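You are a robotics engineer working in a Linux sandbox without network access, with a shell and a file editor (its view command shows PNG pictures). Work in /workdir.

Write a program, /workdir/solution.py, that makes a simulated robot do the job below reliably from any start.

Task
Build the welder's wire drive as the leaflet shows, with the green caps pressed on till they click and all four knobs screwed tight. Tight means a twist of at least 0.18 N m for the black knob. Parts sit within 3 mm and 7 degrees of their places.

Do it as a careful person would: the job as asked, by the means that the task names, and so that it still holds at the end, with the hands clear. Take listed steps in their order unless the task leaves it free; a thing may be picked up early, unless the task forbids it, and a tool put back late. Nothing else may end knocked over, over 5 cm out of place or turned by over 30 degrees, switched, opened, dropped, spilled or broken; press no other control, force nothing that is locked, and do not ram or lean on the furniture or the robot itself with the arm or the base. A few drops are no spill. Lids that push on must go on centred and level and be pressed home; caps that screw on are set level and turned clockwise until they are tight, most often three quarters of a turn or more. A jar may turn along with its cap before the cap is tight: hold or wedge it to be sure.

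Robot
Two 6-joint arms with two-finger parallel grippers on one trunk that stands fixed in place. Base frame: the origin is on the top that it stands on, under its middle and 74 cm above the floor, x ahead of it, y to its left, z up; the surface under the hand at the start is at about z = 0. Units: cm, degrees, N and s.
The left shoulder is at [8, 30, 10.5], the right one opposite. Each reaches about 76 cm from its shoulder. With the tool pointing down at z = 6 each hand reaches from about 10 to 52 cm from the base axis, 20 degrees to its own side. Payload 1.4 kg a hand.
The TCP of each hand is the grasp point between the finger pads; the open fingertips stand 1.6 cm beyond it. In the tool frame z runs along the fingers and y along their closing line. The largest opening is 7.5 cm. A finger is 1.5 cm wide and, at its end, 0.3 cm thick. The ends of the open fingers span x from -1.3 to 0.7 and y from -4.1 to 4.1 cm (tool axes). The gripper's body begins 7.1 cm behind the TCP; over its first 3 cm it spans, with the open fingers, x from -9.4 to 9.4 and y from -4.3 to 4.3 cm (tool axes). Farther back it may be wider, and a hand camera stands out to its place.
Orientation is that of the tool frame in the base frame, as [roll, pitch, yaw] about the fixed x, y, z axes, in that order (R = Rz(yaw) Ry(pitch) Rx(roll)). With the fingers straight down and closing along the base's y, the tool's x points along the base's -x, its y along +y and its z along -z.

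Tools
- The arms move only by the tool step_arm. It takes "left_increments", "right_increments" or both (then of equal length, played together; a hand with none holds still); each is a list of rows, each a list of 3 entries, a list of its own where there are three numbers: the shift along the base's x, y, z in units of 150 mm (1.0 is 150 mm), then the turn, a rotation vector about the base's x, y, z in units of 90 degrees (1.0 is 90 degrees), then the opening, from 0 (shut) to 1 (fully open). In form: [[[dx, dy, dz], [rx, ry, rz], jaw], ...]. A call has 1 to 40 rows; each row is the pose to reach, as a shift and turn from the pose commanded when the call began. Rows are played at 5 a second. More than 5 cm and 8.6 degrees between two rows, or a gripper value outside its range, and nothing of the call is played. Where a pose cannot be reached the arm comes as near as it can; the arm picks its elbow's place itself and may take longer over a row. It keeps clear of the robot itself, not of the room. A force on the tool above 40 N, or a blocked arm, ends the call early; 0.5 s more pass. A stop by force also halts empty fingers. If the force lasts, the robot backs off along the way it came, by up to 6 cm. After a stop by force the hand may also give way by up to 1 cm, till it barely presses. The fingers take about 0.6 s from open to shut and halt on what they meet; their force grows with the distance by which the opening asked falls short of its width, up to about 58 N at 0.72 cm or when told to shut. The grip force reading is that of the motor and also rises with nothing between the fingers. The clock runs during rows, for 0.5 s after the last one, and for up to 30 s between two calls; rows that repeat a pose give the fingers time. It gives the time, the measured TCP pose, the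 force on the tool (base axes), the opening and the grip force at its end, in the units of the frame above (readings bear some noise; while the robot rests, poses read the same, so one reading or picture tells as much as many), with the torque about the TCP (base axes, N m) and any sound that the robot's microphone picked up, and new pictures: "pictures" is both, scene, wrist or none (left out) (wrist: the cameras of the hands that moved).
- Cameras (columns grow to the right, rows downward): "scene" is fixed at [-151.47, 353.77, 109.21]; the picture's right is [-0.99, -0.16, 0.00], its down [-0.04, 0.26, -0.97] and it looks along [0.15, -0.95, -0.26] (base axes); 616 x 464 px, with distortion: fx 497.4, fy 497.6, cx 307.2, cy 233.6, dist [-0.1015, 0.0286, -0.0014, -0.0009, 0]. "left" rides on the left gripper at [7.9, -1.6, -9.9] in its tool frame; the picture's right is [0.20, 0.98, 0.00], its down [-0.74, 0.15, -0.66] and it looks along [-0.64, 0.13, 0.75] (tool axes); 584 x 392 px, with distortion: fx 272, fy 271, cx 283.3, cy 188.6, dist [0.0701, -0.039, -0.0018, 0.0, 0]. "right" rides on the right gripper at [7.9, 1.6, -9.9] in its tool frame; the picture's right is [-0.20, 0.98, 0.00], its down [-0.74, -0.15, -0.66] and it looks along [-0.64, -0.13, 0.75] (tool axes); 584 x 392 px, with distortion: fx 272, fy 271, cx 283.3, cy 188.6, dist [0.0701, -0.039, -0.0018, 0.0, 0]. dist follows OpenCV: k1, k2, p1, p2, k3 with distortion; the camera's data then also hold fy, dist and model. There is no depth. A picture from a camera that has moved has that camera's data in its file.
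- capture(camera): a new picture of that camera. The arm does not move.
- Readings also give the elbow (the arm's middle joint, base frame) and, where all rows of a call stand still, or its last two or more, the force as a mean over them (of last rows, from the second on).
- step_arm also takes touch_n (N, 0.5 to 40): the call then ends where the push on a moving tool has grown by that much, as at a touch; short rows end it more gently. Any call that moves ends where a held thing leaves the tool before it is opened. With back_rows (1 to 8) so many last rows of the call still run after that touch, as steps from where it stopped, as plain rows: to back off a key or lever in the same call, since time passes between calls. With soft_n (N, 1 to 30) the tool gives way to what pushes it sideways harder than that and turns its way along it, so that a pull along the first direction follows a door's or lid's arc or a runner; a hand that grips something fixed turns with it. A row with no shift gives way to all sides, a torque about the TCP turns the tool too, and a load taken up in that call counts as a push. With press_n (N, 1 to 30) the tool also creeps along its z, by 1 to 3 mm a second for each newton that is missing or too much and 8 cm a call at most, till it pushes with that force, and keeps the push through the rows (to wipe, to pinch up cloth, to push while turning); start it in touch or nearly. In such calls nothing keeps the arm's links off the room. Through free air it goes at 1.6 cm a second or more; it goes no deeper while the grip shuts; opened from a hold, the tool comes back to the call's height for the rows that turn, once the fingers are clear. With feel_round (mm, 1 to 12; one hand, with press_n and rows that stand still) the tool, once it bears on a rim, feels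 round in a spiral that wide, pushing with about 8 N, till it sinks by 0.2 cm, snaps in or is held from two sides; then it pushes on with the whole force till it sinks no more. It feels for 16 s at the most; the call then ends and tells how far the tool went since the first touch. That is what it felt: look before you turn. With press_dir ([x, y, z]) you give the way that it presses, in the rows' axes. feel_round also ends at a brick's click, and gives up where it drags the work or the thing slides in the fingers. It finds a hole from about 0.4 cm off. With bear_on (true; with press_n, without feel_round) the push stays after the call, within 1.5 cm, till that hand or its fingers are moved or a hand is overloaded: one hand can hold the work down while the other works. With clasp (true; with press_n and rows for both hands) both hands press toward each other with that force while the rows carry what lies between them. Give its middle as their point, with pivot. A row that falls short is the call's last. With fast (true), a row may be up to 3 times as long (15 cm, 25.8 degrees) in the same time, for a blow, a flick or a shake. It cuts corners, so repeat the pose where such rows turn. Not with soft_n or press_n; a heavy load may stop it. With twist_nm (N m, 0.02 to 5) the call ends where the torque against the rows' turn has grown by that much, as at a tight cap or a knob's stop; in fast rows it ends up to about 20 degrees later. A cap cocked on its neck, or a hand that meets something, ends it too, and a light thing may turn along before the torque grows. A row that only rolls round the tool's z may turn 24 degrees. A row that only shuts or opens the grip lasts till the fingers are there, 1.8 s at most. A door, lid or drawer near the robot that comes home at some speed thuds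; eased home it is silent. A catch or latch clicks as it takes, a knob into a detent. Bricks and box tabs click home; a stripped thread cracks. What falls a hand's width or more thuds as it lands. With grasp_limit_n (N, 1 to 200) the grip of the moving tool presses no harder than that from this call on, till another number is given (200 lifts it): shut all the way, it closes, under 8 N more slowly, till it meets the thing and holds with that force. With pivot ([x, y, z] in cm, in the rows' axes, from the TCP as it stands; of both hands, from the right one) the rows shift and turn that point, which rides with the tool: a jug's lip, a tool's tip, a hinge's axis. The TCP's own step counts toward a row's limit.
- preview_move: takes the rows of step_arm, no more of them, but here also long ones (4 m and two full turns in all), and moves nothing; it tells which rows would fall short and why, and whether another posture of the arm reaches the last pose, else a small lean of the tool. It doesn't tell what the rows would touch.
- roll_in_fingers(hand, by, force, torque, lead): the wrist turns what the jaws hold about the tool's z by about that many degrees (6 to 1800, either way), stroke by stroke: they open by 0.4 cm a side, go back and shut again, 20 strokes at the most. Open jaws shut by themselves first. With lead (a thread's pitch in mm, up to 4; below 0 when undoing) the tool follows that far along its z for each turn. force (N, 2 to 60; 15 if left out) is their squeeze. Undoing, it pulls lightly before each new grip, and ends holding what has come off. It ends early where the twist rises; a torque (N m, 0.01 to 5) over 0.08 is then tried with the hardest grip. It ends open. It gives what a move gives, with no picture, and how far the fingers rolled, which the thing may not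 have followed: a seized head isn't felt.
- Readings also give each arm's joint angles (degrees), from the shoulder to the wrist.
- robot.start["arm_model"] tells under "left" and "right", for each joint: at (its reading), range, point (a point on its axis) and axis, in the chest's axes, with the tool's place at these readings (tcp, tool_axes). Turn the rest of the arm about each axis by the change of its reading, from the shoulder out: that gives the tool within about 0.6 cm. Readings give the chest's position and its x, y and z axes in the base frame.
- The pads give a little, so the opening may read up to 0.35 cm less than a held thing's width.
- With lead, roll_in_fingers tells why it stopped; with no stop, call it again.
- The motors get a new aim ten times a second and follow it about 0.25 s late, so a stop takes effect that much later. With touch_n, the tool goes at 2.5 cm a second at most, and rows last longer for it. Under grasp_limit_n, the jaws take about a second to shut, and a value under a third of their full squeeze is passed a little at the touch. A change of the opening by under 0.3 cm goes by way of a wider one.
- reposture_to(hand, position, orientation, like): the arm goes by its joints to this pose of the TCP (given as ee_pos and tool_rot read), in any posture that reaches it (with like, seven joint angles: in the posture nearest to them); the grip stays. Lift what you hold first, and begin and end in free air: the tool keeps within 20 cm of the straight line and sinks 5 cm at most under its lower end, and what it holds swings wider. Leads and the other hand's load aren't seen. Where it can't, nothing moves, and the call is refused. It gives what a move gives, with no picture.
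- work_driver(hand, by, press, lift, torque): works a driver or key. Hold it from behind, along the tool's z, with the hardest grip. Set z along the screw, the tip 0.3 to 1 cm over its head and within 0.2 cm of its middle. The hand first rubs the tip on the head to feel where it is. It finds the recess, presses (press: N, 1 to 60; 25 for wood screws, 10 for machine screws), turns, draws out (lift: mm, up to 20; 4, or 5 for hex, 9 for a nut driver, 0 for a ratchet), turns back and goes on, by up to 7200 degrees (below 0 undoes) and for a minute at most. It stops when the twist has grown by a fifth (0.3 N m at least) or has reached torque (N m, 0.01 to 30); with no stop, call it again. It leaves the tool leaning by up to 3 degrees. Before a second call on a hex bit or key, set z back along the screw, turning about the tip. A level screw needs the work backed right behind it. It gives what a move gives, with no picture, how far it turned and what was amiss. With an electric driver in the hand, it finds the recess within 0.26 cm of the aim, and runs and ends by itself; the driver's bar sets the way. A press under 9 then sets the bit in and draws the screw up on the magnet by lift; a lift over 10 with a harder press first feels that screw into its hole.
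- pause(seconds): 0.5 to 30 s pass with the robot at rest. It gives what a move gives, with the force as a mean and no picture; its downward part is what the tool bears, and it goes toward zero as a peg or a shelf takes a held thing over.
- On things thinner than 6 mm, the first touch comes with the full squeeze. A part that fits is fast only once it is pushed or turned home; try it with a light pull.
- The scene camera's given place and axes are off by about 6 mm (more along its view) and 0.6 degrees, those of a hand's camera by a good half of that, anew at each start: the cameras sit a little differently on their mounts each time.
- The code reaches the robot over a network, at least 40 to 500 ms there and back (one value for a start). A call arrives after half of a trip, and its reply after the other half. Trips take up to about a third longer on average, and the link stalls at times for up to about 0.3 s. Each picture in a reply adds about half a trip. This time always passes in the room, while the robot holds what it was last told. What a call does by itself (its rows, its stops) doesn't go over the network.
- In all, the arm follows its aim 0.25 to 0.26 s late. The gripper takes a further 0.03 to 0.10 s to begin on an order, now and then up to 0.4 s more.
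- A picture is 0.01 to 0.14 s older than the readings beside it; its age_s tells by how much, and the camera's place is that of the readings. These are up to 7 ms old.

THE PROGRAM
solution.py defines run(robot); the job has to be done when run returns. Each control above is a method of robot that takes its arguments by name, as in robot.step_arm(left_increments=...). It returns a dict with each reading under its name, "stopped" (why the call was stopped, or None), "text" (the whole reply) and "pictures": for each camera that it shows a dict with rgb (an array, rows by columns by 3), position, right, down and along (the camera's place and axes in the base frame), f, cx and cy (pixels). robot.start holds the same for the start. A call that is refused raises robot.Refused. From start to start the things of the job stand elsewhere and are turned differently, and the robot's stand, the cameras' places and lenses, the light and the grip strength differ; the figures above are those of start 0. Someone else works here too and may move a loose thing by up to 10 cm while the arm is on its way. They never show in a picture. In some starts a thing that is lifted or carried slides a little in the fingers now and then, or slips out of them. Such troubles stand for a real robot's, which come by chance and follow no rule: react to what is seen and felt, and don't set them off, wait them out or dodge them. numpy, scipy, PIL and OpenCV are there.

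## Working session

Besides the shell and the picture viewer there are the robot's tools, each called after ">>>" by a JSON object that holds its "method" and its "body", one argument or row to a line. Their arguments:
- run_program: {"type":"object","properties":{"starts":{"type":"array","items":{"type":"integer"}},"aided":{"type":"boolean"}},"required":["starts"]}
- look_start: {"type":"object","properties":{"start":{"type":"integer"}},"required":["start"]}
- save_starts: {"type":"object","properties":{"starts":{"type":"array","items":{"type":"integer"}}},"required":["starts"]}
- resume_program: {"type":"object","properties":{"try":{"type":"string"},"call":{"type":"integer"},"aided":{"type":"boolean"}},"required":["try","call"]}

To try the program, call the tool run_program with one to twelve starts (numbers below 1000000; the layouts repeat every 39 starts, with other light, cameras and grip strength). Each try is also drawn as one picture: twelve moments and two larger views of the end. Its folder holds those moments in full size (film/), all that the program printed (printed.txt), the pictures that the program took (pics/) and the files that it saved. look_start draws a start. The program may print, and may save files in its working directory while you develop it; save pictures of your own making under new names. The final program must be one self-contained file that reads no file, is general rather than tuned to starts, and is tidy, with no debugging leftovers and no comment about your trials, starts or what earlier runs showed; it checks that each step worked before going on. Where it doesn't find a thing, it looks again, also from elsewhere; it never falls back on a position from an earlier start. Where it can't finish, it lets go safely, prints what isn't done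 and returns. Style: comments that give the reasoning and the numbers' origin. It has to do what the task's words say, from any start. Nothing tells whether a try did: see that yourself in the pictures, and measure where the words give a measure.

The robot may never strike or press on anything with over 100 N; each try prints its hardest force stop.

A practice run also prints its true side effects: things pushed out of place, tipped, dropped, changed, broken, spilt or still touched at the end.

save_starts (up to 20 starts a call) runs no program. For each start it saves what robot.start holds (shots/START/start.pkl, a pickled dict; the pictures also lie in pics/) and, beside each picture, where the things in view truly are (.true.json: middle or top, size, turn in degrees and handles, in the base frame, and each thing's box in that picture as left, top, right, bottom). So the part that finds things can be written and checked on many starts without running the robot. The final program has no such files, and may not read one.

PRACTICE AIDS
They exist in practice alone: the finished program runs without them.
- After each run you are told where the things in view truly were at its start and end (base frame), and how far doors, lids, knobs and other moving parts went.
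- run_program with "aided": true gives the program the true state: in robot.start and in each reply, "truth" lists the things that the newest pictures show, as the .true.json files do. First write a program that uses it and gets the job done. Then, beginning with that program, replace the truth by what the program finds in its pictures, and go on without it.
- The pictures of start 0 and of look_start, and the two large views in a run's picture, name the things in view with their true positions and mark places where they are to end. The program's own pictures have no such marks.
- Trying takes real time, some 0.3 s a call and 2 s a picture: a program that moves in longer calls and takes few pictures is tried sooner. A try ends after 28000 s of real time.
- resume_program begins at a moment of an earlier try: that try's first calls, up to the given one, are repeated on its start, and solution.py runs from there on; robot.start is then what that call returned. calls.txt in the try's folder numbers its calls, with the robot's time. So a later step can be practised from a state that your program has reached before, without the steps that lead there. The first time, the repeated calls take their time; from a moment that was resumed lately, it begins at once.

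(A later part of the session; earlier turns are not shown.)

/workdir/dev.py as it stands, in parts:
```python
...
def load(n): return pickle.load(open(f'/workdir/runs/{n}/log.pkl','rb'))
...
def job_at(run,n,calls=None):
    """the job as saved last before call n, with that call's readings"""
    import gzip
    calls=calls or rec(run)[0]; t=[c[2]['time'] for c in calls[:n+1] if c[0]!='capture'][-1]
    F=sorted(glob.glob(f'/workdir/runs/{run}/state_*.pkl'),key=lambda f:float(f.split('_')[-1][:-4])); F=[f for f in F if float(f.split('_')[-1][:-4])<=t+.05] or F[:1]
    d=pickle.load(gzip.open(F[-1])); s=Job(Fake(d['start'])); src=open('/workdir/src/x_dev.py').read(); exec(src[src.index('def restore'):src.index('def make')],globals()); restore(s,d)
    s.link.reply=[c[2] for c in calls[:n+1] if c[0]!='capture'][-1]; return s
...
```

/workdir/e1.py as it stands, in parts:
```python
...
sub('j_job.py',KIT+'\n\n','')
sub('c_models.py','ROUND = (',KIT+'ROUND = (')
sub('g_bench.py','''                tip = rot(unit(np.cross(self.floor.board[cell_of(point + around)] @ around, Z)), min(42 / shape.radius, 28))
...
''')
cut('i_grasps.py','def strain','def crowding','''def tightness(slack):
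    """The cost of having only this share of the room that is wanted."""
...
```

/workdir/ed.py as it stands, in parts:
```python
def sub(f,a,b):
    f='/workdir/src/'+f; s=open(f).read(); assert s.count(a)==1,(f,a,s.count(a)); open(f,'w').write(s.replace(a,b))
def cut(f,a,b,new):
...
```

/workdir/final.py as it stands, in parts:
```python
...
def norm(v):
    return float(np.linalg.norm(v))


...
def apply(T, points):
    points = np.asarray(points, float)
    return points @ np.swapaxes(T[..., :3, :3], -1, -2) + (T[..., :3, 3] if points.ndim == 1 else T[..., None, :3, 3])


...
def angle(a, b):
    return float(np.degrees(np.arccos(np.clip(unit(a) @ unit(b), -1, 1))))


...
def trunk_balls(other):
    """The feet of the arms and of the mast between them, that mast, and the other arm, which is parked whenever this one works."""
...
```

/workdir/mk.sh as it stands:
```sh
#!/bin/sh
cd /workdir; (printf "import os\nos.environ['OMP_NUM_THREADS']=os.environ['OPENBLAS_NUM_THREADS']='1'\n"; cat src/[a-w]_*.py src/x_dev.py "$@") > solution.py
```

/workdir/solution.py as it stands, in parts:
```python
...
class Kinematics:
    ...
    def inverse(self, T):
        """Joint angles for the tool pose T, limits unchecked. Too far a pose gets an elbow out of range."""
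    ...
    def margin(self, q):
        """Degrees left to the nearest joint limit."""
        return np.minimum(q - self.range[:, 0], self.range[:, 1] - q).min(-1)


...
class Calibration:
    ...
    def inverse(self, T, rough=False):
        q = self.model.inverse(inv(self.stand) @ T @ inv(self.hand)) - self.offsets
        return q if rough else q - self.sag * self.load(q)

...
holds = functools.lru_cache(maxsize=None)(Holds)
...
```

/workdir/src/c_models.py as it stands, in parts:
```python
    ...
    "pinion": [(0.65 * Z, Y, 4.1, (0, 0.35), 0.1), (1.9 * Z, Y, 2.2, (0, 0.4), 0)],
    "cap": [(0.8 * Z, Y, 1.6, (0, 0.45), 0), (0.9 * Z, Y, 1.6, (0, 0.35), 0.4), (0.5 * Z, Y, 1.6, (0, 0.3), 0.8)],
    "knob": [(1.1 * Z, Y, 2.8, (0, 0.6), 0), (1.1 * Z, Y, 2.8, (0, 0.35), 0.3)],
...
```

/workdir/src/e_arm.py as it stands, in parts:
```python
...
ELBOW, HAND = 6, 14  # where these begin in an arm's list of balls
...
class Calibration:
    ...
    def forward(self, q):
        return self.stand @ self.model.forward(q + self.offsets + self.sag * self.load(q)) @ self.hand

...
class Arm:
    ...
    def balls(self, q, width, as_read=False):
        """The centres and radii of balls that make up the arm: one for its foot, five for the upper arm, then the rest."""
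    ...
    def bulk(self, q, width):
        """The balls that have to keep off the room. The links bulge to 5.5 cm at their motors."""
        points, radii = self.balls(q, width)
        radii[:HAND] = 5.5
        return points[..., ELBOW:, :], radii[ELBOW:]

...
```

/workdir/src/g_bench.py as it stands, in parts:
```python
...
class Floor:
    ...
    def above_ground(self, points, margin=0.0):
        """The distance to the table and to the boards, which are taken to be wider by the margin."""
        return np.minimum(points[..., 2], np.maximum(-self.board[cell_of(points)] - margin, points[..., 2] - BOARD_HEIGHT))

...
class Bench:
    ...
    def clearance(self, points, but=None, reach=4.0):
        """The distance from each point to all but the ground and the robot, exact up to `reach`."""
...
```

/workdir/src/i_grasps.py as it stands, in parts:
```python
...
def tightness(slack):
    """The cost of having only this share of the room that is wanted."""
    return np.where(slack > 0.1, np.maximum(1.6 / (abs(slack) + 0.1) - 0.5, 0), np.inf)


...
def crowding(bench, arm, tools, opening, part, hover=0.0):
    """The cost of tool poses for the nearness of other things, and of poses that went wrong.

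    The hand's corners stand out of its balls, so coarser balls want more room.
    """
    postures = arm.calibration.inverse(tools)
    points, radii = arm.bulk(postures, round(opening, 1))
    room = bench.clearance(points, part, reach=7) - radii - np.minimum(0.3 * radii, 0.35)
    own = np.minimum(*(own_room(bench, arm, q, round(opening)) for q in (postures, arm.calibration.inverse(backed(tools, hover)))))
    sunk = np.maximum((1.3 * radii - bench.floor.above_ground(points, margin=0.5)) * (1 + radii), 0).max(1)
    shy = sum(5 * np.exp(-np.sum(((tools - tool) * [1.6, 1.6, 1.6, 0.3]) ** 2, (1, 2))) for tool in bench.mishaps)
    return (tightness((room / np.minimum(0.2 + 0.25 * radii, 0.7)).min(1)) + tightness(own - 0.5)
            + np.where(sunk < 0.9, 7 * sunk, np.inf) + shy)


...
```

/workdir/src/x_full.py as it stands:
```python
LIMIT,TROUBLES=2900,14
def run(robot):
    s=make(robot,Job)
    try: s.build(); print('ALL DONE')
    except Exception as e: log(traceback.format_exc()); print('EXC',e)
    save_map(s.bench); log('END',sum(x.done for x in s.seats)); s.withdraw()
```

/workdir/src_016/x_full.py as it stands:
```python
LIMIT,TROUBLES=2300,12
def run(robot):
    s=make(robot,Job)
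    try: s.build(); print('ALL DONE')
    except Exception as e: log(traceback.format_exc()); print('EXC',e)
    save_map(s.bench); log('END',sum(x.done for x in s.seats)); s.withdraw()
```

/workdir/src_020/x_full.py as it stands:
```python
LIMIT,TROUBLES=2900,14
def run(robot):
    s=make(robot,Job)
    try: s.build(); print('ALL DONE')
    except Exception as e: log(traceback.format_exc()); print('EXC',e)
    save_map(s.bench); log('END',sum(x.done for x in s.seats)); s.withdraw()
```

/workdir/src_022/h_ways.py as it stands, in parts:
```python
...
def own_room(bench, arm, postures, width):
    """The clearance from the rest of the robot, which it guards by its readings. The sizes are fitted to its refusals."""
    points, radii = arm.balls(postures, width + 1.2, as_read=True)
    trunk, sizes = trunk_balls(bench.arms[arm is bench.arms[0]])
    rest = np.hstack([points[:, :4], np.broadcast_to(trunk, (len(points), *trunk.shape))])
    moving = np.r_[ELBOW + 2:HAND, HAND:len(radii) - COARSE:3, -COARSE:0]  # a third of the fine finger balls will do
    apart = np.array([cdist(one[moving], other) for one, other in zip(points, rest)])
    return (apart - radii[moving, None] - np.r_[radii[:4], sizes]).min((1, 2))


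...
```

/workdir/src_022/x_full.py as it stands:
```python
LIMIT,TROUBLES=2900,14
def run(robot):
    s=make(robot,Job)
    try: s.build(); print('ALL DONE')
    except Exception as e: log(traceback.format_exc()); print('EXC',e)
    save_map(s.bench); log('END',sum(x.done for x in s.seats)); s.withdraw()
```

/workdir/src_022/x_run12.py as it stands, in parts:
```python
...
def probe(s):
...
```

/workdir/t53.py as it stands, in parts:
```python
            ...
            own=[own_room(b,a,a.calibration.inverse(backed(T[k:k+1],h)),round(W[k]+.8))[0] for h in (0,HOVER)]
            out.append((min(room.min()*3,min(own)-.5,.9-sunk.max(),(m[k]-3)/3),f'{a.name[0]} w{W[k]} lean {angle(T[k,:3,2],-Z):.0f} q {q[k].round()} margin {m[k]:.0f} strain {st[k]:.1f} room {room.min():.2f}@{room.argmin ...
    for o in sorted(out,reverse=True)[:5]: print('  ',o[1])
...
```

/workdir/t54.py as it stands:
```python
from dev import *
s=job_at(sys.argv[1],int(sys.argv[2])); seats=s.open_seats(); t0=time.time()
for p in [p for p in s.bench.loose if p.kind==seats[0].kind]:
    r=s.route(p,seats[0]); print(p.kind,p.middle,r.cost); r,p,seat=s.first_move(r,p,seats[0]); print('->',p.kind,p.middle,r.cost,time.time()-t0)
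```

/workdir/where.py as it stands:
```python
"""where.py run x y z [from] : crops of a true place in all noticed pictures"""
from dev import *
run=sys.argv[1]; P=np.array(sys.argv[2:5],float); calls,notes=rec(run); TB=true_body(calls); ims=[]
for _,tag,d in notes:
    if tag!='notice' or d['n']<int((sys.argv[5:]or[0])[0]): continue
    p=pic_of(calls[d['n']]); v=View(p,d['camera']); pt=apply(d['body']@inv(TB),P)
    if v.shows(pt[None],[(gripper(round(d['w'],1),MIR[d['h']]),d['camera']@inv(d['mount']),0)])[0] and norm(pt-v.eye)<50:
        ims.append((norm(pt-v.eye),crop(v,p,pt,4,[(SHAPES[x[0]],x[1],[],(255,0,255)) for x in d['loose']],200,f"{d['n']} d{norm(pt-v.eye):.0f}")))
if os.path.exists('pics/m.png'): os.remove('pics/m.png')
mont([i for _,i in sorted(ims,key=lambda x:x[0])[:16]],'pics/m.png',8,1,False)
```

```bash
cd /workdir && cat ed.py && python - <<'E'
from ed import *
sub('i_grasps.py',"""    return (tightness((room / np.minimum(0.2 + 0.25 * radii, 0.7)).min(1)) + tightness(own - 0.5)
            + np.where(sunk < 0.9, 7 * sunk, np.inf) + shy)""","""    # The robot only stops short of itself, and where it does is known to about 0.7 cm, so a doubtful pose is worth a try.
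    guarded = np.where(own > -0.7, tightness(np.maximum(own - 0.5, 0.11)) + 8 * np.maximum(0.6 - own, 0), np.inf)
    return tightness((room / np.minimum(0.2 + 0.25 * radii, 0.7)).min(1)) + guarded + np.where(sunk < 0.9, 7 * sunk, np.inf) + shy""")
E
python t53.py 022_start50 427 cap; python t54.py 022_start50 427
python - <<'E'
import sys; sys.path.insert(0,'/workdir')
from ed import *
sub('c_models.py',"""(0.5 * Z, Y, 1.6, (0, 0.3), 0.8)],""","""(0.5 * Z, Y, 1.6, (0, 0.3), 0.8),
            *((Z, Y, 1.6, (x, 0.22), 3) for x in (-0.4, 0.35))],""")
E
python t53.py 022_start50 427 cap; python t54.py 022_start50 427
```

```text
def sub(f,a,b):
    f='/workdir/src/'+f; s=open(f).read(); assert s.count(a)==1,(f,a,s.count(a)); open(f,'w').write(s.replace(a,b))
def cut(f,a,b,new):
    f='/workdir/src/'+f; s=open(f).read(); assert s.count(a)==1,(f,a,s.count(a)); i=s.index(a); j=s.index(b,i+1) if b else len(s); open(f,'w').write(s[:i]+new+s[j:])
[ 14.07 -37.14   0.67] 0 [('right', array([ 12.11, -31.68,  -0.62]))]
   r w1.6 lean 15 q [-28. -25. 152.  60.  98. -28.] margin 23 strain 0.6 room 0.18@7 own -0.4 -0.2 sunk 0.0@44 98
   r w1.6 lean 15 q [-28. -26. 152.  61.  98. -28.] margin 23 strain 0.6 room 0.33@7 own -0.4 -0.1 sunk 0.0@0 2
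   r w1.6 lean 15 q [-28. -26. 151.  61.  98. -28.] margin 24 strain 0.6 room 0.53@7 own -0.4 -0.1 sunk 0.0@0 50
   r w1.6 lean 7 q [-42. -33. 152.  61.  94. -27.] margin 23 strain 0.5 room 0.31@55 own -0.7 -0.4 sunk 0.0@0 4465
   r w1.6 lean 7 q [-42. -33. 152.  61.  94. -27.] margin 23 strain 0.5 room 0.31@55 own -0.8 -0.5 sunk 0.0@0 4417
[[-148.0, 173.0], [-88.0, 118.0], [2.0, 175.0], [-88.0, 88.0], [2.0, 178.0], [-118.0, 118.0]]
cap [ 14.07 -37.14   0.67] 22.115817084654196
-> cap [ 14.07 -37.14   0.67] 22.115817084654196 2.4753763675689697
[ 14.07 -37.14   0.67] 0 [('right', array([ 12.11, -31.68,  -0.62]))]
   r w1.6 lean 15 q [-28. -25. 152.  60.  98. -28.] margin 23 strain 0.6 room 0.18@7 own -0.4 -0.2 sunk 0.0@44 98
   r w1.6 lean 15 q [-28. -26. 152.  61.  98. -28.] margin 23 strain 0.6 room 0.33@7 own -0.4 -0.1 sunk 0.0@0 2
   r w1.6 lean 15 q [-28. -26. 151.  61.  98. -28.] margin 24 strain 0.6 room 0.53@7 own -0.4 -0.1 sunk 0.0@0 50
   r w1.6 lean 15 q [-27. -25. 151.  61.  97. -27.] margin 24 strain 0.6 room 0.47@80 own -0.6 -0.0 sunk 0.0@0 194
   r w1.6 lean 7 q [-42. -33. 152.  61.  94. -27.] margin 23 strain 0.5 room 0.31@55 own -0.7 -0.4 sunk 0.0@0 6673
[[-148.0, 173.0], [-88.0, 118.0], [2.0, 175.0], [-88.0, 88.0], [2.0, 178.0], [-118.0, 118.0]]
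cap [ 14.07 -37.14   0.67] 22.115817084654196
-> cap [ 14.07 -37.14   0.67] 22.115817084654196 4.968747854232788
```

```bash
cd /workdir && sed -i 's/^LIMIT,TROUBLES=.*/LIMIT,TROUBLES=300,8/' src/x_full.py && ./mk.sh src/x_full.py
```

```text
(no output)
```

>>> {"method": "resume_program", "body": {
  "try": "022_start50",
  "call": 427,
  "aided": true
}}

```text
start 50: the program ran to its end; ended at 802 s after 18 calls; force stops 0; side effects: none; picture: runs/024_start50/film.png
truly, at the start (base frame, cm): white drive gear middle [30.3, 7.0, 0.6], turned 93.0 degrees; grooved steel roller middle [38.4, -14.6, 1.5], turned 119.0 degrees; blue pressure arm middle [39.2, 3.8, 2.2], turned 79.0 degrees; white drive gear middle [9.6, -55.0, 0.6], turned 56.0 degrees; blue pressure arm middle [47.6, -51.2, 2.6], turned -173.0 degrees; brass pinion middle [24.1, -4.6, 2.1], turned 87.0 degrees; black knob middle [52.2, -2.1, 0.9], turned -42.0 degrees; black knob middle [41.9, -61.5, 1.8], turned -52.0 degrees; wire drive body middle [33.5, -35.0, 4.9], turned -90.0 degrees; contact tip box middle [53.5, 20.0, 1.4], turned -90.0 degrees; orange spatter blanket middle [24.5, 38.9, 2.3], its own corners [[22.6, 40.0, 0.1], [19.7, 25.6, 2.7], [24.0, 37.9, 6.7], [31.9, 54.5, 0.6]], 24% lying open; leaflet middle [62.5, -35.0, 13.3], turned -90.0 degrees; drive parts board middle [34.5, -10.0, 0.5], turned -90.0 degrees; gas nozzle box middle [61.5, 20.0, 1.8], turned -90.0 degrees; blanket weight middle [32.4, 58.5, 2.3], turned -90.0 degrees; drive roller box middle [69.5, 20.0, 1.6], turned -90.0 degrees
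truly, at the end (base frame, cm): wire drive body middle [33.5, -35.0, 4.9], turned -90.0 degrees; leaflet middle [62.5, -35.0, 13.3], turned -90.0 degrees; drive parts board middle [34.5, -10.0, 0.5], turned -90.0 degrees; orange spatter blanket middle [24.5, 38.9, 2.3], its own corners [[22.6, 40.0, 0.1], [19.7, 25.6, 2.7], [24.0, 37.9, 6.7], [31.9, 54.5, 0.6]], 24% lying open
truly, parts that move: brown carton left bottom flap turns from 90 (shut) to 0 (open) degrees: 0 at the start, 0 to 0 on the way, 0 at the end
EXC dev limit
```

```bash
cd /workdir && cut -c1-220 runs/024_start50/log.txt | head -40; grep STATE runs/022_start50/log.txt | tail -20 | tr '\n' ';'
```

```text
0 702s c1 SURVEY ['right'] ['cap'] 5 0
0 702s c1 STATE 701.9
1 714s c8    >> None | right hand out of reach, approached as far as the arm can: row 19 (row 19: the arm would meet the robot's body; short by 1.7 cm and 1.0 degrees)
1 714s c8 TROUBLE the right arm was stopped on its way: None
1 714s c8 STATE 713.9
2 721s c14    >> None | right hand out of reach, approached as far as the arm can: row 2 (row 2: the arm would meet the robot's body; short by 1.3 cm and 4.0 degrees)
2 721s c14 TROUBLE the right arm was stopped on its way: None
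2 721s c14 STATE 721.1
3 729s c20    >> None | right hand out of reach, approached as far as the arm can: row 2 (row 2: the arm would meet the robot's body; short by 1.3 cm and 4.0 degrees)
3 729s c20 TROUBLE the right arm was stopped on its way: None
3 729s c21 STATE 728.6
3 729s c21 search cap
6 742s c27    >> None | right hand out of reach, approached as far as the arm can: row 7 (row 7: the arm would meet the robot's body; short by 1.1 cm and 2.0 degrees)
6 742s c27 TROUBLE the right arm was stopped on its way: None
6 742s c27 STATE 741.8
7 749s c33    >> None | right hand out of reach, approached as far as the arm can: row 2 (row 2: the arm would meet the robot's body; short by 1.7 cm and 7.0 degrees)
7 749s c33 TROUBLE the right arm was stopped on its way: None
7 749s c33 STATE 749.1
8 758s c40    >> None | right hand out of reach, approached as far as the arm can: row 2 (row 2: the arm would meet the robot's body; short by 1.7 cm and 4.0 degrees)
8 758s c40 TROUBLE the right arm was stopped on its way: None
8 758s c41 STATE 757.6
8 758s c41 search cap
10 761s c41 search cap
14 777s c49 approach cap [ 13.82 -37.55   0.66] 0 right cost 32.4 lean 38 score 7.5 [1.26 1.59] True TRUE [0.09 0.46 0.04] tilt 0 yaw 16.0
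15 786s c51    >> None | right hand out of reach, approached as far as the arm can: row 25 (row 25: the arm would meet the robot's body; short by 2.6 cm and 2.0 degrees)
15 786s c51 TROUBLE the right arm was stopped on its way: None
15 786s c51 STATE 785.7
16 791s c56    >> None | right hand out of reach, approached as far as the arm can: row 2 (row 2: the arm would meet the robot's body; short by 1.9 cm and 4.0 degrees)
16 791s c56 TROUBLE the right arm was stopped on its way: None
16 791s c56 STATE 791.4
17 798s c61    >> None | right hand out of reach, approached as far as the arm can: row 2 (row 2: the arm would meet the robot's body; short by 2.0 cm and 4.0 degrees)
17 798s c61 TROUBLE the right arm was stopped on its way: None
17 798s c61 Traceback (most recent call last):
  File "solution.py", line 2222, in run
    try: s.build(); print('ALL DONE')
         ~~~~~~~^^
  File "solution.py", line 2119, in build
    save_state(self)
    ~~~~~~~~~~^^^^^^
  File "solution.py", line 2198, in save_state
285 482s c41 STATE 482.2;303 512s c43 STATE 511.9;324 545s c44 STATE 544.9;346 584s c47 STATE 584.0;370 622s c49 STATE 622.1;399 662s c52 STATE 661.7;427 702s c54 STATE 701.6;429 709s c58 STATE 709.4;431 715s c61 STATE 715.3;433 721s c65 STATE 720.7;435 726s c66 STATE 726.5;459 765s c69 STATE 764.7;463 774s c72 STATE 774.5;465 781s c74 STATE 780.9;467 786s c76 STATE 785.5;471 793s c79 STATE 793.3;473 798s c81 STATE 797.8;475 804s c83 STATE 804.1;479 814s c87 STATE 814.1;481 819s c89 STATE 818.9;
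```

```bash
cd /workdir && cat > t56.py <<'E'
from dev import *
c,out=pickle.load(open('runs/023_start50/probe.pkl','rb')); s=job_at('022_start50',427); arm=s.arms[0]; bench=s.bench
out=[o for o in out if 'row 1' not in o[2]]; hit=np.array(['meet' in o[2] for o in out]); Q=np.array([o[0] for o in out]); T=np.array([o[1] for o in out])
def groups(Q,width):
    points, radii = arm.balls(Q, width + 1.2, as_read=True)
    trunk, sizes = trunk_balls(bench.arms[arm is bench.arms[0]])
    rest = np.hstack([points[:, :4], np.broadcast_to(trunk, (len(points), *trunk.shape))])
    moving = np.r_[ELBOW + 2:len(radii)]
    apart = np.array([cdist(one[moving], other) for one, other in zip(points, rest)])- radii[moving, None] - np.r_[radii[:4], sizes]
    fine=radii[moving]<.8
    return apart,moving,radii,np.c_[apart[:,fine][:,:,4:12].min((1,2)),apart[:,~fine][:,:,4:12].min((1,2)),apart[:,fine][:,:,:4].min((1,2)),apart[:,~fine][:,:,:4].min((1,2))]
A,mv,rad,G=groups(Q,2.4)
for g in range(4):
    ok=np.delete(G,g,1).min(1)>.3; r=G[:,g]
    print(g,' '.join(f'{lo}:{hit[m].sum()}/{m.sum()}' for lo in np.arange(-1.5,1.5,.25) for m in [(r>lo)&(r<=lo+.25)&ok]))
P=apply(T,np.array([0,0,1.2]))-c
for k in np.argsort(np.linalg.norm(P*[1,1,.5],axis=1))[:70]:
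    if not hit[k] or G[k].min()>-.8: print(hit[k],P[k],f'lean {angle(T[k,:3,2],-Z):.0f}',Q[k].round(),G[k].round(1))
E
python t56.py
```

```text
0 -1.5:53/57 -1.25:41/49 -1.0:26/43 -0.75:14/49 -0.5:7/50 -0.25:1/36 0.0:1/33 0.25:0/18 0.5:1/22 0.75:0/12 1.0:2/6 1.25:0/3
1 -1.5:0/0 -1.25:0/0 -1.0:0/0 -0.75:0/0 -0.5:0/0 -0.25:0/0 0.0:0/0 0.25:0/0 0.5:0/0 0.75:0/0 1.0:1/1 1.25:0/1
2 -1.5:0/0 -1.25:0/0 -1.0:0/0 -0.75:0/0 -0.5:0/0 -0.25:0/0 0.0:0/0 0.25:0/0 0.5:0/0 0.75:0/0 1.0:0/0 1.25:0/0
3 -1.5:5/5 -1.25:8/8 -1.0:3/3 -0.75:6/6 -0.5:6/7 -0.25:7/8 0.0:2/3 0.25:2/2 0.5:0/4 0.75:0/10 1.0:0/7 1.25:0/4
True [0.27 0.03 0.21] lean 6 [-41. -25. 148.  63.  93. -29.] [-0.1  1.7  1.9 -0.5]
False [ 0.38  0.18 -0.07] lean 45 [-66.  16. 131.  75.  75. -58.] [-0.1  1.9  3.3  4.2]
False [0.32 0.36 0.16] lean 35 [-59.  12. 133.  70.  88. -12.] [-1.3  1.5  4.  -0.3]
False [ 0.53 -0.08  0.3 ] lean 12 [-41. -17. 145.  64.  92. -35.] [-0.1  2.   2.4  1. ]
True [ 0.51 -0.27  0.2 ] lean 14 [-24. -23. 149.  63. 101. -31.] [-0.5  1.5  1.7 -0. ]
False [ 0.39  0.39 -0.47] lean 30 [-37.   3. 139.  68.  91. -45.] [-0.4  2.1  2.9  2.5]
True [0.34 0.49 0.23] lean 6 [-41. -27. 149.  64.  91. -33.] [-0.1  1.6  1.5 -0.1]
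False [ 0.61 -0.08  0.09] lean 38 [-38.  11. 134.  69. 107.  25.] [-1.1  2.5  4.8  1.9]
True [ 0.33 -0.53  0.26] lean 28 [-38.   2. 138.  66.  98. -19.] [ 0.   3.   3.7 -0.4]
True [-0.63  0.17 -0.19] lean 42 [-58.  17. 131.  73.  85. -41.] [-0.7  2.   3.   3.7]
False [0.65 0.16 0.42] lean 30 [-64.   1. 137.  70.  77. -47.] [0.  2.  3.2 3. ]
True [ 0.5  -0.52 -0.  ] lean 12 [-46. -18. 145.  65.  87. -55.] [-0.7  1.1  2.4  0.9]
True [ 0.06 -0.67 -0.49] lean 42 [-27.  16. 136.  67. 106. -12.] [-0.2  3.   4.  -0.4]
True [-0.29 -0.65  0.33] lean 4 [-51. -27. 148.  63.  90. -36.] [-0.8  1.1  2.1  0.5]
False [ 0.48 -0.56 -0.37] lean 15 [-31. -16. 147.  62.  97. -38.] [-0.5  1.3  2.3  1. ]
False [ 0.64 -0.33  0.8 ] lean 26 [-34.  -1. 138.  69.  95. -37.] [-0.4  2.9  2.9  2.5]
True [0.74 0.35 0.32] lean 26 [-36.   0. 139.  67.  96. -20.] [ 0.   3.   3.2 -0.6]
False [ 0.6  -0.57 -0.25] lean 32 [-54.   9. 134.  69.  85. -39.] [0.3 2.7 4.1 3.1]
True [0.69 0.33 0.71] lean 11 [-27. -24. 148.  65.  97. -34.] [-0.3  2.   1.4 -0.1]
False [ 0.68 -0.47  0.37] lean 0 [-45. -32. 149.  62.  90. -37.] [-0.1  1.5  2.  -0. ]
True [0.13 0.7  0.91] lean 26 [-47.  -5. 139.  71.  86. -47.] [-0.5  2.3  1.9  1.6]
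True [ 0.22  0.79 -0.47] lean 34 [-63.   1. 139.  71.  76. -67.] [-0.8  0.7  2.6  2.1]
True [0.18 0.77 0.68] lean 2 [-45. -33. 149.  65.  89. -33.] [-0.7  1.2  1.  -0.7]
True [ 0.7   0.58 -0.2 ] lean 33 [-50.   2. 137.  72.  80. -67.] [-0.5  1.6  2.9  2.5]
```

```bash
cd /workdir && python - <<'E'
from ed import *
sub('i_grasps.py',"""    # The robot only stops short of itself, and where it does is known to about 0.7 cm, so a doubtful pose is worth a try.
    guarded = np.where(own > -0.7, tightness(np.maximum(own - 0.5, 0.11)) + 8 * np.maximum(0.6 - own, 0), np.inf)
    return tightness((room / np.minimum(0.2 + 0.25 * radii, 0.7)).min(1)) + guarded + np.where(sunk < 0.9, 7 * sunk, np.inf) + shy""","""    return (tightness((room / np.minimum(0.2 + 0.25 * radii, 0.7)).min(1)) + tightness(own - 0.5)
            + np.where(sunk < 0.9, 7 * sunk, np.inf) + shy)""")
sub('h_ways.py',"""    return (apart - radii[moving, None]""","""    apart[:, radii[moving] < 0.8, 4:12] += 1.0  # it lets the fingers' blades come that much nearer to the arms' feet
    return (apart - radii[moving, None]""")
E
python t53.py 022_start50 427 cap; python t54.py 022_start50 427;  ./mk.sh src/x_full.py
```

```text
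[ 14.07 -37.14   0.67] 0 [('right', array([ 12.11, -31.68,  -0.62]))]
   r w1.6 lean 15 q [-28. -25. 152.  60.  98. -28.] margin 23 strain 0.6 room 0.18@7 own -0.4 -0.2 sunk 0.0@44 98
   r w1.6 lean 15 q [-28. -26. 152.  61.  98. -28.] margin 23 strain 0.6 room 0.33@7 own -0.4 -0.1 sunk 0.0@0 2
   r w1.6 lean 15 q [-28. -26. 151.  61.  98. -28.] margin 24 strain 0.6 room 0.53@7 own -0.4 -0.1 sunk 0.0@0 50
   r w1.6 lean 15 q [-27. -25. 151.  61.  97. -27.] margin 24 strain 0.6 room 0.47@80 own -0.6 -0.0 sunk 0.0@0 194
   r w1.6 lean 7 q [-42. -33. 152.  61.  94. -27.] margin 23 strain 0.5 room 0.31@55 own -0.7 -0.4 sunk 0.0@0 6673
[[-148.0, 173.0], [-88.0, 118.0], [2.0, 175.0], [-88.0, 88.0], [2.0, 178.0], [-118.0, 118.0]]
cap [ 14.07 -37.14   0.67] inf
-> cap [ 14.07 -37.14   0.67] inf 2.640320301055908
```

>>> {"method": "resume_program", "body": {
  "try": "022_start50",
  "call": 427,
  "aided": true
}}

```text
start 50: the program ran to its end; ended at 782 s after 23 calls; force stops 0; side effects: none; picture: runs/025_start50/film.png
truly, at the start (base frame, cm): white drive gear middle [30.3, 7.0, 0.6], turned 93.0 degrees; grooved steel roller middle [38.4, -14.6, 1.5], turned 119.0 degrees; blue pressure arm middle [39.2, 3.8, 2.2], turned 79.0 degrees; white drive gear middle [9.6, -55.0, 0.6], turned 56.0 degrees; blue pressure arm middle [47.6, -51.2, 2.6], turned -173.0 degrees; brass pinion middle [24.1, -4.6, 2.1], turned 87.0 degrees; black knob middle [52.2, -2.1, 0.9], turned -42.0 degrees; black knob middle [41.9, -61.5, 1.8], turned -52.0 degrees; wire drive body middle [33.5, -35.0, 4.9], turned -90.0 degrees; contact tip box middle [53.5, 20.0, 1.4], turned -90.0 degrees; orange spatter blanket middle [24.5, 38.9, 2.3], its own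 corners [[22.6, 40.0, 0.1], [19.7, 25.6, 2.7], [24.0, 37.9, 6.7], [31.9, 54.5, 0.6]], 24% lying open; leaflet middle [62.5, -35.0, 13.3], turned -90.0 degrees; drive parts board middle [34.5, -10.0, 0.5], turned -90.0 degrees; gas nozzle box middle [61.5, 20.0, 1.8], turned -90.0 degrees; blanket weight middle [32.4, 58.5, 2.3], turned -90.0 degrees; drive roller box middle [69.5, 20.0, 1.6], turned -90.0 degrees
truly, at the end (base frame, cm): wire drive body middle [33.5, -35.0, 4.9], turned -90.0 degrees; leaflet middle [62.5, -35.0, 13.3], turned -90.0 degrees; orange spatter blanket middle [24.5, 38.9, 2.3], its own corners [[22.6, 40.0, 0.1], [19.7, 25.6, 2.7], [24.0, 37.9, 6.7], [31.9, 54.5, 0.6]], 24% lying open; drive parts board middle [34.5, -10.0, 0.5], turned -90.0 degrees
EXC dev limit
```

```bash
cd /workdir && grep -v STATE runs/025_start50/log.txt | cut -c1-220  | head -60
```

```text
0 702s c1 SURVEY ['right'] ['cap'] 5 0
2 711s c6 TROUBLE there is no way to take the cap
4 718s c10 TROUBLE there is no way to take the cap
6 726s c14 TROUBLE there is no way to take the cap
6 726s c14 search cap
10 741s c19 TROUBLE there is no way to take the cap
12 748s c23 TROUBLE there is no way to take the cap
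14 754s c27 TROUBLE there is no way to take the cap
14 754s c27 search cap
18 764s c32 TROUBLE there is no way to take the cap
20 771s c36 TROUBLE there is no way to take the cap
22 777s c41 TROUBLE there is no way to take the cap
22 777s c41 Traceback (most recent call last):
  File "solution.py", line 2222, in run
    try: s.build(); print('ALL DONE')
         ~~~~~~~^^
  File "solution.py", line 2119, in build
    save_state(self)
    ~~~~~~~~~~^^^^^^
  File "solution.py", line 2198, in save_state
    b=s.bench; parts=b.loose+b.built; SPY.pace()
                                      ~~~~~~~~^^
  File "solution.py", line 2174, in pace
    if s.last['time']-s.r.start['time']>LIMIT or open('log.txt').read().count('TROUBLE')>TROUBLES: raise RuntimeError('dev limit')
                                                                                                   ^^^^^^^^^^^^^^^^^^^^^^^^^^^^^^^
RuntimeError: dev limit

22 777s c41 END 14
```

```bash
cd /workdir && sed 's/min(room.min()\*3,min(own)-.5,.9-sunk.max(),(m\[k\]-3)\/3)/min(min(own)-.5,(m[k]-3)\/3,2-sunk.max())/; s/\[:5\]/[:14]/' t53.py > t53b.py && MAP=1 python t53b.py 022_start50 427 cap; sed -n 1,140p src/g_bench.py
```

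```text
[ 14.07 -37.14   0.67] 0 [('right', array([ 12.11, -31.68,  -0.62]))]
   r w1.6 lean 15 q [-28. -25. 152.  60.  98. -28.] margin 23 strain 0.6 room 0.18@7 own -0.4 -0.2 sunk 0.0@44 98
   r w1.6 lean 22 q [-13. -18. 152.  60. 101. -27.] margin 23 strain 0.7 room -1.39@7 own -0.4 -0.3 sunk 0.1@44 387
   r w1.6 lean 15 q [-28. -26. 152.  61.  98. -28.] margin 23 strain 0.6 room 0.33@7 own -0.4 -0.1 sunk 0.0@0 2
   r w1.6 lean 15 q [-28. -26. 151.  61.  98. -28.] margin 24 strain 0.6 room 0.53@7 own -0.4 -0.1 sunk 0.0@0 50
   r w1.6 lean 22 q [-13. -19. 152.  61. 101. -27.] margin 23 strain 0.7 room -1.34@7 own -0.5 -0.2 sunk 0.0@0 291
   r w1.6 lean 22 q [-13. -19. 152.  61. 101. -27.] margin 23 strain 0.8 room -1.26@7 own -0.5 -0.1 sunk 0.0@0 339
   r w1.6 lean 22 q [-12. -18. 151.  61. 101. -26.] margin 24 strain 0.8 room -1.18@7 own -0.6 -0.1 sunk 0.0@0 483
   r w1.6 lean 15 q [-27. -25. 151.  61.  97. -27.] margin 24 strain 0.6 room 0.47@80 own -0.6 -0.0 sunk 0.0@0 194
   r w1.6 lean 7 q [-42. -33. 152.  61.  94. -27.] margin 23 strain 0.5 room 0.31@55 own -0.7 -0.4 sunk 0.0@0 6673
   r w1.6 lean 30 q [  3. -12. 153.  61. 103. -24.] margin 22 strain 1.0 room -2.10@7 own -0.8 -0.7 sunk 0.0@0 628
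   r w1.6 lean 15 q [-28. -27. 151.  63.  98. -29.] margin 24 strain 0.7 room 0.36@15 own -0.8 0.2 sunk 0.0@0 146
   r w1.6 lean 30 q [  3. -12. 153.  60. 104. -24.] margin 22 strain 0.9 room -2.23@7 own -0.7 -0.8 sunk 0.0@0 580
   r w1.6 lean 37 q [-86.  11. 138.  63.  87.   2.] margin 25 strain 1.4 room -1.76@7 own -0.8 -0.1 sunk 0.6@80 5381
   r w1.6 lean 7 q [-42. -33. 152.  61.  94. -27.] margin 23 strain 0.5 room 0.31@55 own -0.8 -0.5 sunk 0.0@0 6625
[[-148.0, 173.0], [-88.0, 118.0], [2.0, 175.0], [-88.0, 88.0], [2.0, 178.0], [-118.0, 118.0]]


# ----------------------------------------------------------------------------
# The bench: a map of the bare table, the drive's body and the parts.
# ----------------------------------------------------------------------------
BOARD_HEIGHT = 0.9
PLATE_REACH = BODY.corners.max(0)
SURROUND = box((-11, 13), (-13, 13), [0])  # the ground that the body mostly hides
CELL = 0.4
CELLS = grid(np.arange(-40, 85, CELL), np.arange(-110, 110, CELL), [0])[:, :, 0]


def depth_in(mask):
    """How far each cell lies inside the mask, in cm; below 0 outside."""
    inside, outside = (cv2.distanceTransform(side.astype(np.uint8), cv2.DIST_L2, 5) for side in (mask, ~mask))
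    return CELL * np.clip(np.where(mask, inside - 0.5, 0.5 - outside), -200, 200)


def cells_round(points):
    """The cells in the hull of these points."""
    return painted(CELLS.shape[1::-1], [(points - CELLS[0, 0])[:, 1::-1] / CELL])


def cell_of(points):
    index = np.clip(np.round((points - CELLS[0, 0])[..., :2] / CELL), 0, np.array(CELLS.shape[:2]) - 1).astype(int)
    return index[..., 0], index[..., 1]


class Floor:
    """What has been seen of the table. Whatever has not been seen bare is taken for an obstacle."""

    def __init__(self):
        self.mat, self.wood, self.looked, self.hunch = np.zeros((4, *CELLS.shape[:2]), np.float32)
        self.bare = np.zeros(CELLS.shape[:2], bool)
        self.unknown = ~self.bare
        self.board = self.blocked = self.tall = self.leaflet = self.beyond = depth_in(self.bare)

    def enter(self, view, colours):
        strong = grown(opened((colours > GREY) & (colours < HIDDEN), 4), 8)  # fringes of these may pass for wood
        bare = opened(colours <= WOOD, 3) & ~strong
        colours = np.where(bare | (colours == HIDDEN), colours, GREY)
        distance = np.linalg.norm(CELLS - view.eye, axis=2)
        near = (distance < 60) & ((CELLS - view.eye) @ view.camera[:3, 2] > 0.55 * distance)
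        low, high = (view.sample(colours, CELLS[near] + z * Z, HIDDEN) for z in (0, BOARD_HEIGHT))
        weight = (35 / distance[near]) ** 4  # near pictures are both sharper and better placed
        self.mat[near] += weight * ((low == MAT) | (high == MAT))
        self.wood[near] += weight * ((low == WOOD) & (high == WOOD))
        self.looked[near] += np.minimum(weight, 1.5) * (low != HIDDEN)
        self.bare[near] |= low == MAT

    def digest(self, home, explained, behind):
        """Turn the votes into distance maps. The masks: the robot's own room, cells with known things, cells behind the body."""
        numbers, areas = patches(opened(self.wood > self.mat, 2))
        board = np.zeros_like(self.bare)
        for number in np.unique(numbers[areas * CELL ** 2 > 120]):
            board |= cells_round(CELLS[numbers == number])
        self.board = depth_in(opened(board & (self.wood >= self.mat), 1))
        free = self.bare | (self.board > -1.2) & ((self.wood > 0) | (self.board < 0)) | explained
        free = patches(free)[1] * CELL ** 2 > 100
        self.unknown = opened(~free, 1)
        self.blocked = depth_in(opened(~free, 3))
        self.tall = depth_in(opened(~(free | home), 3))
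        self.leaflet = depth_in(patches((self.tall > 0) & behind)[1] * CELL ** 2 > 300)
        self.beyond = depth_in(~cells_round(CELLS[opened(free & self.bare, 6) | home | behind]))

    def suspect(self, point):
        """Something has gone from there, so the table round it is worth a new look."""
        near = np.exp(-(np.linalg.norm((CELLS - point)[..., :2], axis=2) / 14) ** 2)
        self.hunch = self.hunch / 2 + near
        self.looked *= np.where(near > 0.05, 0, 0.7)

    def height(self, point):
        return BOARD_HEIGHT * (self.board[cell_of(point)] > 0)

    def hides(self, points, eye, margin):
        """Whether a board, taken to be wider by the margin, lies between each point and the eye."""
        crossing = points + (eye - points) * (BOARD_HEIGHT - points[:, 2:]) / (eye[2] - points[:, 2:])
        return (points[:, 2] < BOARD_HEIGHT) & (self.board[cell_of(points)] < 1) & (self.board[cell_of(crossing)] > -margin)

    def above_ground(self, points, margin=0.0):
        """The distance to the table and to the boards, which are taken to be wider by the margin."""
        return np.minimum(points[..., 2], np.maximum(-self.board[cell_of(points)] - margin, points[..., 2] - BOARD_HEIGHT))

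    def from_obstacles(self, points):
        """The distance to all unknown ground, which is taken to rise from its rim at 60 degrees.

        In the robot's own room nothing is taller than 11 cm, or the hands could not have started there. The leaflet,
        27 cm tall, leans back at that slope but has upright sides. Beyond all the table seen there may be a wall.
        """
        cell, z = cell_of(points), points[..., 2]
        low, tall = (np.maximum(-depth[cell], 0.5 * (z - 1.5) - 0.87 * depth[cell]) for depth in (self.blocked, self.tall))
        card = np.maximum(-0.9 * self.leaflet[cell_of(points - 0.5 * z[..., None] * X)], z - 27)
        return np.min([np.maximum(low, z - 11), tall, card, -self.beyond[cell]], 0)


class Bench:
    def __init__(self, arms):
        self.arms, self.floor = arms, Floor()
        self.body, self.loose, self.built = None, [], []
        self.mishaps = []  # tool poses at which something went wrong

    def things(self, but=None):
        """The (shape, pose) of all known things."""
        body = [] if self.body is None else [(BODY, self.body), (HOUSING, self.body)]
        return body + [(part.shape, part.T) for part in self.loose + self.built if part is not but]

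    def lose(self, part):
        if part in self.loose:
            self.loose.remove(part)
        self.floor.suspect(part.middle)

    def blockers(self, arm, view, but=None):
        return arm.blockers(view) + [(shape, T, -0.05) for shape, T in self.things(but)] + [(self.floor, np.eye(4), 0.2)]

    def digest(self):
        # The robot's room reaches as far as its hands stand at the start, and as wide as they are when rolled.
        home = np.vstack([apply(arm.calibration.stand, arm.model.base + box((-35, 44), (-12, 12), [0])) for arm in self.arms])
        explained = cells_round(apply(self.body, SURROUND))
        for part in self.loose:
            explained |= cells_round(part.middle + circle(part.shape.radius + 0.8, 0))
        self.floor.digest(cells_round(home), explained, cells_round(apply(self.body, box((15, 60), (-30, 30), [0]))))

    def clearance(self, points, but=None, reach=4.0):
        """The distance from each point to all but the ground and the robot, exact up to `reach`."""
        flat = points.reshape(-1, 3)
        clear = self.floor.from_obstacles(flat)
        low, high = flat.min(0), flat.max(0)
        for shape, T in self.things(but):
            middle = apply(T, shape.middle)
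            if norm(np.clip(middle, low, high) - middle) < shape.radius + reach:
                local = apply(inv(T), flat)
                near = (abs(local - shape.middle) < shape.corners.max(0) - shape.middle + reach).all(1)
                clear[near] = np.minimum(clear[near], shape.distance(local[near]))
        return clear.reshape(points.shape[:-1])

    def ground(self, view, pixel, height, on_plate=False):
        """Where a pixel's ray meets something `height` above the plate, or above a board or the table."""
        level = PLATE_HEIGHT + 0.3 if on_plate else self.floor.height(view.at_height(pixel, BOARD_HEIGHT / 2 + height))
        return view.at_height(pixel, level + height)
```

```bash
cd /workdir && cat src/x_prev2.py && cat > t57.py <<'E'
from dev import *
c,out=pickle.load(open('runs/023_start50/probe.pkl','rb')); s=job_at('022_start50',427); arm=s.arms[0]; b=bench=s.bench
p=[p for p in b.loose if p.kind=='cap'][0]; H=holds('cap'); print(c,p.middle)
T=(p.T@H.grasps).reshape(-1,4,4); Q=arm.calibration.inverse(T); ok=(arm.model.margin(Q)>2)&(T[:,2,2]<-.6); T,Q=T[ok],Q[ok]; R=np.tile(H.risks,len(H.grasps))[ok]
def groups(Q,width):
    points, radii = arm.balls(Q, width + 1.2, as_read=True)
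    trunk, sizes = trunk_balls(bench.arms[arm is bench.arms[0]])
    rest = np.hstack([points[:, :4], np.broadcast_to(trunk, (len(points), *trunk.shape))])
    moving = np.r_[ELBOW + 2:len(radii)]
    apart = np.array([cdist(one[moving], other) for one, other in zip(points, rest)])- radii[moving, None] - np.r_[radii[:4], sizes]
    fine=radii[moving]<.8
    return np.c_[apart[:,fine][:,:,4:12].min((1,2)),apart[:,~fine][:,:,4:12].min((1,2)),apart[:,fine][:,:,:4].min((1,2)),apart[:,~fine][:,:,:4].min((1,2)),apart[:,:,12:].min((1,2))]
G=groups(Q,2); o=own_room(b,arm,Q,2)
for k in np.argsort(-(G+[1,0,0,0,0]).min(1))[:12]: print(Q[k].round(),f'lean {angle(T[k,:3,2],-Z):.0f}',G[k].round(1),o[k].round(1),R[k],apply(T[k],np.array([0,0,1.2]))-c)
E
python t57.py; grep -n "apart" src/h_ways.py solution.py; cat dev.py | head -20
```

```text
LIMIT,TROUBLES=2900,14
def run(robot):
    s=make(robot,Job); b=s.bench; arm=s.arms[0]; p=min([p for p in b.loose if p.kind=='cap'],key=lambda p:p.middle[0]); rng=np.random.default_rng(0); out=[]
    s.travel(arm,np.array([-40,-5,110,70,90,0.]),2.4); S=arm.model.forward(arm.aim); c=arm.model.forward(arm.calibration.inverse(pose(DOWN,p.middle)))[:3,3]; print('cap as read',c)
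    while len(out)<700:
        R=rot(Z,rng.uniform(-90,30))@rot(Y,rng.uniform(-10,45))@DOWN@rot(Z,rng.uniform(-180,180)); T=pose(R,c+[rng.uniform(-1,2),rng.uniform(-2,2),rng.uniform(-.5,1)])@pose(None,(0,0,-1.2)); q=arm.model.inverse(T)
        if arm.model.margin(q)<3 or not -1.5<own_room(b,arm,q[None],2.4)[0]<1.5: continue
        rows=[[((U[:3,3]-S[:3,3])/15).tolist(),(rotvec(U[:3,:3]@S[:3,:3].T)/90).tolist(),2.4/7.5] for U in (shifted(T,(5,-3,1)),T)]
        try: t=SPY.r.preview_move(right_increments=rows)['text']
        except Exception as e: t='EXC '+str(e)
        out.append((q,T,t))
    pickle.dump((c,out),open('probe.pkl','wb'))
[  9.96 -37.83   1.32] [ 14.07 -37.14   0.67]
[-53.  27. 132.  67.  96.  -6.] lean 52 [-0.6  1.   4.7  0.2 31.2] 0.2 3.0 [ 4.34  0.47 -0.5 ]
[-64.  28. 132.  66.  93.  -4.] lean 52 [-0.9  0.2  5.   0.3 31.3] 0.2 0.8 [ 4.13  0.66 -0.78]
[-64.  28. 131.  67.  93.  -4.] lean 52 [-0.9  0.4  5.   0.5 31.6] 0.1 3.0 [ 4.27  0.42 -0.5 ]
[-53.  27. 133.  66.  96.  -6.] lean 52 [-0.6  0.7  4.7 -0.  30.9] -0.0 0.8 [ 4.14  0.66 -0.78]
[-53.  27. 133.  67.  96.  -6.] lean 52 [-0.9  0.6  4.4 -0.1 30.9] -0.1 0.4 [ 4.11  0.69 -0.41]
[-53.  27. 133.  66.  96.  -6.] lean 52 [-0.8  0.6  4.5 -0.1 30.8] -0.1 0.0 [ 4.05  0.74 -0.57]
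[-64.  27. 132.  67.  93.  -4.] lean 52 [-1.2  0.   4.7  0.2 31.2] -0.1 0.0 [ 4.07  0.76 -0.57]
[-41.  26. 134.  66.  99.  -8.] lean 52 [-0.2  1.5  4.4 -0.2 30.7] -0.2 3.0 [ 4.39  0.54 -0.5 ]
[-64.  27. 132.  67.  93.  -4.] lean 52 [-1.2  0.1  4.7  0.2 31.2] -0.2 0.4 [ 4.11  0.69 -0.41]
[-75.  28. 131.  67.  90.  -2.] lean 52 [-1.3 -0.1  5.2  0.7 32. ] -0.2 3.0 [ 4.2   0.39 -0.5 ]
[-53.  25. 133.  68.  96.  -6.] lean 52 [-1.3  0.5  4.  -0.3 30.7] -0.3 3.0 [4.01 0.79 0.09]
[-75.  28. 132.  66.  90.  -2.] lean 52 [-1.3 -0.4  5.2  0.5 31.7] -0.0 0.8 [ 4.12  0.65 -0.78]
src/h_ways.py:26:    apart = np.array([cdist(one[moving], other) for one, other in zip(points, rest)])
src/h_ways.py:27:    apart[:, radii[moving] < 0.8, 4:12] += 1.0  # it lets the fingers' blades come that much nearer to the arms' feet
src/h_ways.py:28:    return (apart - radii[moving, None] - np.r_[radii[:4], sizes]).min((1, 2))
solution.py:517:        """How far apart two points are across the line of sight, which a picture tells to a millimetre."""
solution.py:1194:            apart = 0 if kind in ROUND and abs(T[2, 2]) > 0.8 else 25
solution.py:1195:            if len(rivals) < 2 + 2 * (kind in ("orange", "yellow", "knob")) and all(gap(other.T, T)[1] > apart for other in rivals):
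solution.py:1293:    apart = np.array([cdist(one[moving], other) for one, other in zip(points, rest)])
solution.py:1294:    apart[:, radii[moving] < 0.8, 4:12] += 1.0  # it lets the fingers' blades come that much nearer to the arms' feet
solution.py:1295:    return (apart - radii[moving, None] - np.r_[radii[:4], sizes]).min((1, 2))
import os
os.environ['OMP_NUM_THREADS']=os.environ['OPENBLAS_NUM_THREADS']='1'
import glob,pickle,time,sys
for _f in sorted(glob.glob('/workdir/src/[a-w]_*.py')): exec(compile(open(_f).read(),_f,'exec'))
from mont import mont
np.set_printoptions(precision=2,suppress=True,linewidth=170)
def campose(p): return pose(Rotation.from_matrix(np.array([p['right'],p['down'],p['along']]).T).as_matrix(),p['position'])
def load(n): return pickle.load(open(f'/workdir/runs/{n}/log.pkl','rb'))
def draw(view,rgb,items,scale=2,box=None,gamma=1.0):
    im=(255*(rgb[:,:,::-1]/255.)**gamma).astype('uint8')
    x0,y0,x1,y1=[int(v) for v in box] if box is not None else (0,0,584,392)
    im=np.pad(im,((300,300),(300,300),(0,0)))[y0+300:y1+300,x0+300:x1+300]
    im=cv2.resize(im,None,fx=scale,fy=scale,interpolation=cv2.INTER_CUBIC)
    for shape,T,bl,col in items:
        for p in view.outline(shape,T,bl)[1]:
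            cv2.circle(im,tuple(np.round(((p-[x0,y0]+.5)*scale-.5)*4).astype(int).tolist()),3 if scale>1.5 else 1,col,-1,cv2.LINE_AA,2)
    return np.ascontiguousarray(im[::-1,::-1])
def tune(make,P,free,obs,iters=6,prior=0.15,verbose=True):
    """obs: groups sharing one pose error: dict(views=[(view,T0,arg,blockers)], about, spread, state)"""
    from scipy.spatial import cKDTree
```

```bash
cd /workdir && cat >> t57.py <<'E'
print()
pts,r=arm.bulk(Q,2.4); room=(b.clearance(pts,p,7)-r-np.minimum(.3*r,.35)); sunk=np.maximum((1.3*r-b.floor.above_ground(pts,.5))*(1+r),0).max(1)
for k in np.argsort(-(G[:,0]-9*(G[:,1:].min(1)<.6)-9*(sunk>.9)))[:14]: print(Q[k].round(),f'lean {angle(T[k,:3,2],-Z):.0f}',G[k].round(1),o[k].round(1),R[k],apply(arm.model.forward(Q[k]),np.array([0,0,1.2]))-c,f'room {room[k].min():.1f}@{room[k].argmin()} sunk {sunk[k]:.1f}')
print(arm.calibration.offsets,arm.calibration.sag)
E
python t57.py | tail -15; python where.py 024_start50 13.9 -37.2 0.6 2>&1 | tail -3
```

```text
[ -7.   2. 147.  60. 103. -19.] lean 37 [ 0.8  2.6  1.8 -1.6 28.1] -1.6 3.0 [ 0.42  1.81 -1.71] room -4.8@7 sunk 0.6
[  6.  -1. 150.  60. 104. -20.] lean 37 [ 0.7  2.6  0.8 -1.4 25.7] -1.4 3.0 [ 0.46  2.44 -1.67] room -3.7@7 sunk 0.6
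[ -9.  -8. 149.  60. 102. -22.] lean 30 [ 0.7  2.4  1.5 -1.2 26.8] -1.2 3.0 [ 0.71  1.68 -1.32] room -3.3@7 sunk 0.0
[ 21.  -4. 153.  60. 105. -20.] lean 38 [ 0.6  2.5 -0.1 -1.3 22.2] -1.3 3.0 [ 0.34  3.11 -1.65] room -1.9@7 sunk 0.6
[  4. -12. 152.  61. 103. -24.] lean 30 [ 0.6  2.3  0.5 -0.9 25. ] -0.9 3.0 [ 0.78  2.37 -1.27] room -2.2@7 sunk 0.0
[ 18. -15. 155.  62. 104. -24.] lean 30 [ 0.6  2.2 -0.4 -1.8 22.5] -1.8 3.0 [ 0.67  3.1  -1.24] room -0.8@7 sunk 0.0
[-21.  -5. 147.  60. 101. -19.] lean 30 [ 0.5  2.2  2.3 -1.5 28.8] -1.5 3.0 [ 0.51  1.07 -1.37] room -3.3@7 sunk 0.0
[-19.   5. 144.  61. 102. -16.] lean 37 [ 0.5  2.3  2.6 -1.6 29.8] -1.6 3.0 [ 0.24  1.24 -1.75] room -4.5@7 sunk 0.6
[-10.  -8. 150.  59. 102. -22.] lean 30 [ 0.5  2.   1.4 -1.  26.8] -1.0 0.8 [ 0.37  1.57 -1.7 ] room -3.1@7 sunk 0.2
[ 37.  -7. 156.  61. 104. -19.] lean 38 [ 0.5  0.2 -1.1 -2.5 18.8] -1.8 3.0 [ 0.    3.78 -1.65] room -1.9@7 sunk 0.6
[-23. -15. 149.  60.  99. -23.] lean 22 [ 0.5  2.1  2.  -1.2 26.4] -1.2 3.0 [ 0.7   0.87 -0.94] room -1.2@7 sunk 0.0
[-12. -18. 151.  61. 101. -26.] lean 22 [ 0.5  2.1  1.2 -0.6 25. ] -0.6 3.0 [ 0.93  1.5  -0.88] room -1.2@7 sunk 0.0
[  3. -12. 153.  60. 103. -24.] lean 30 [ 0.5  1.9  0.6 -0.7 25. ] -0.7 0.8 [ 0.47  2.17 -1.65] room -2.4@7 sunk 0.2
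[  0. -22. 153.  62. 102. -29.] lean 22 [ 0.5  2.   0.3 -1.5 24. ] -1.5 3.0 [ 1.03  2.21 -0.83] room -1.1@7 sunk 0.0
[ 0.62 -0.84  0.07  6.77 -0.27  2.27] [0.   0.03 0.1  0.14 0.86 0.  ]
```

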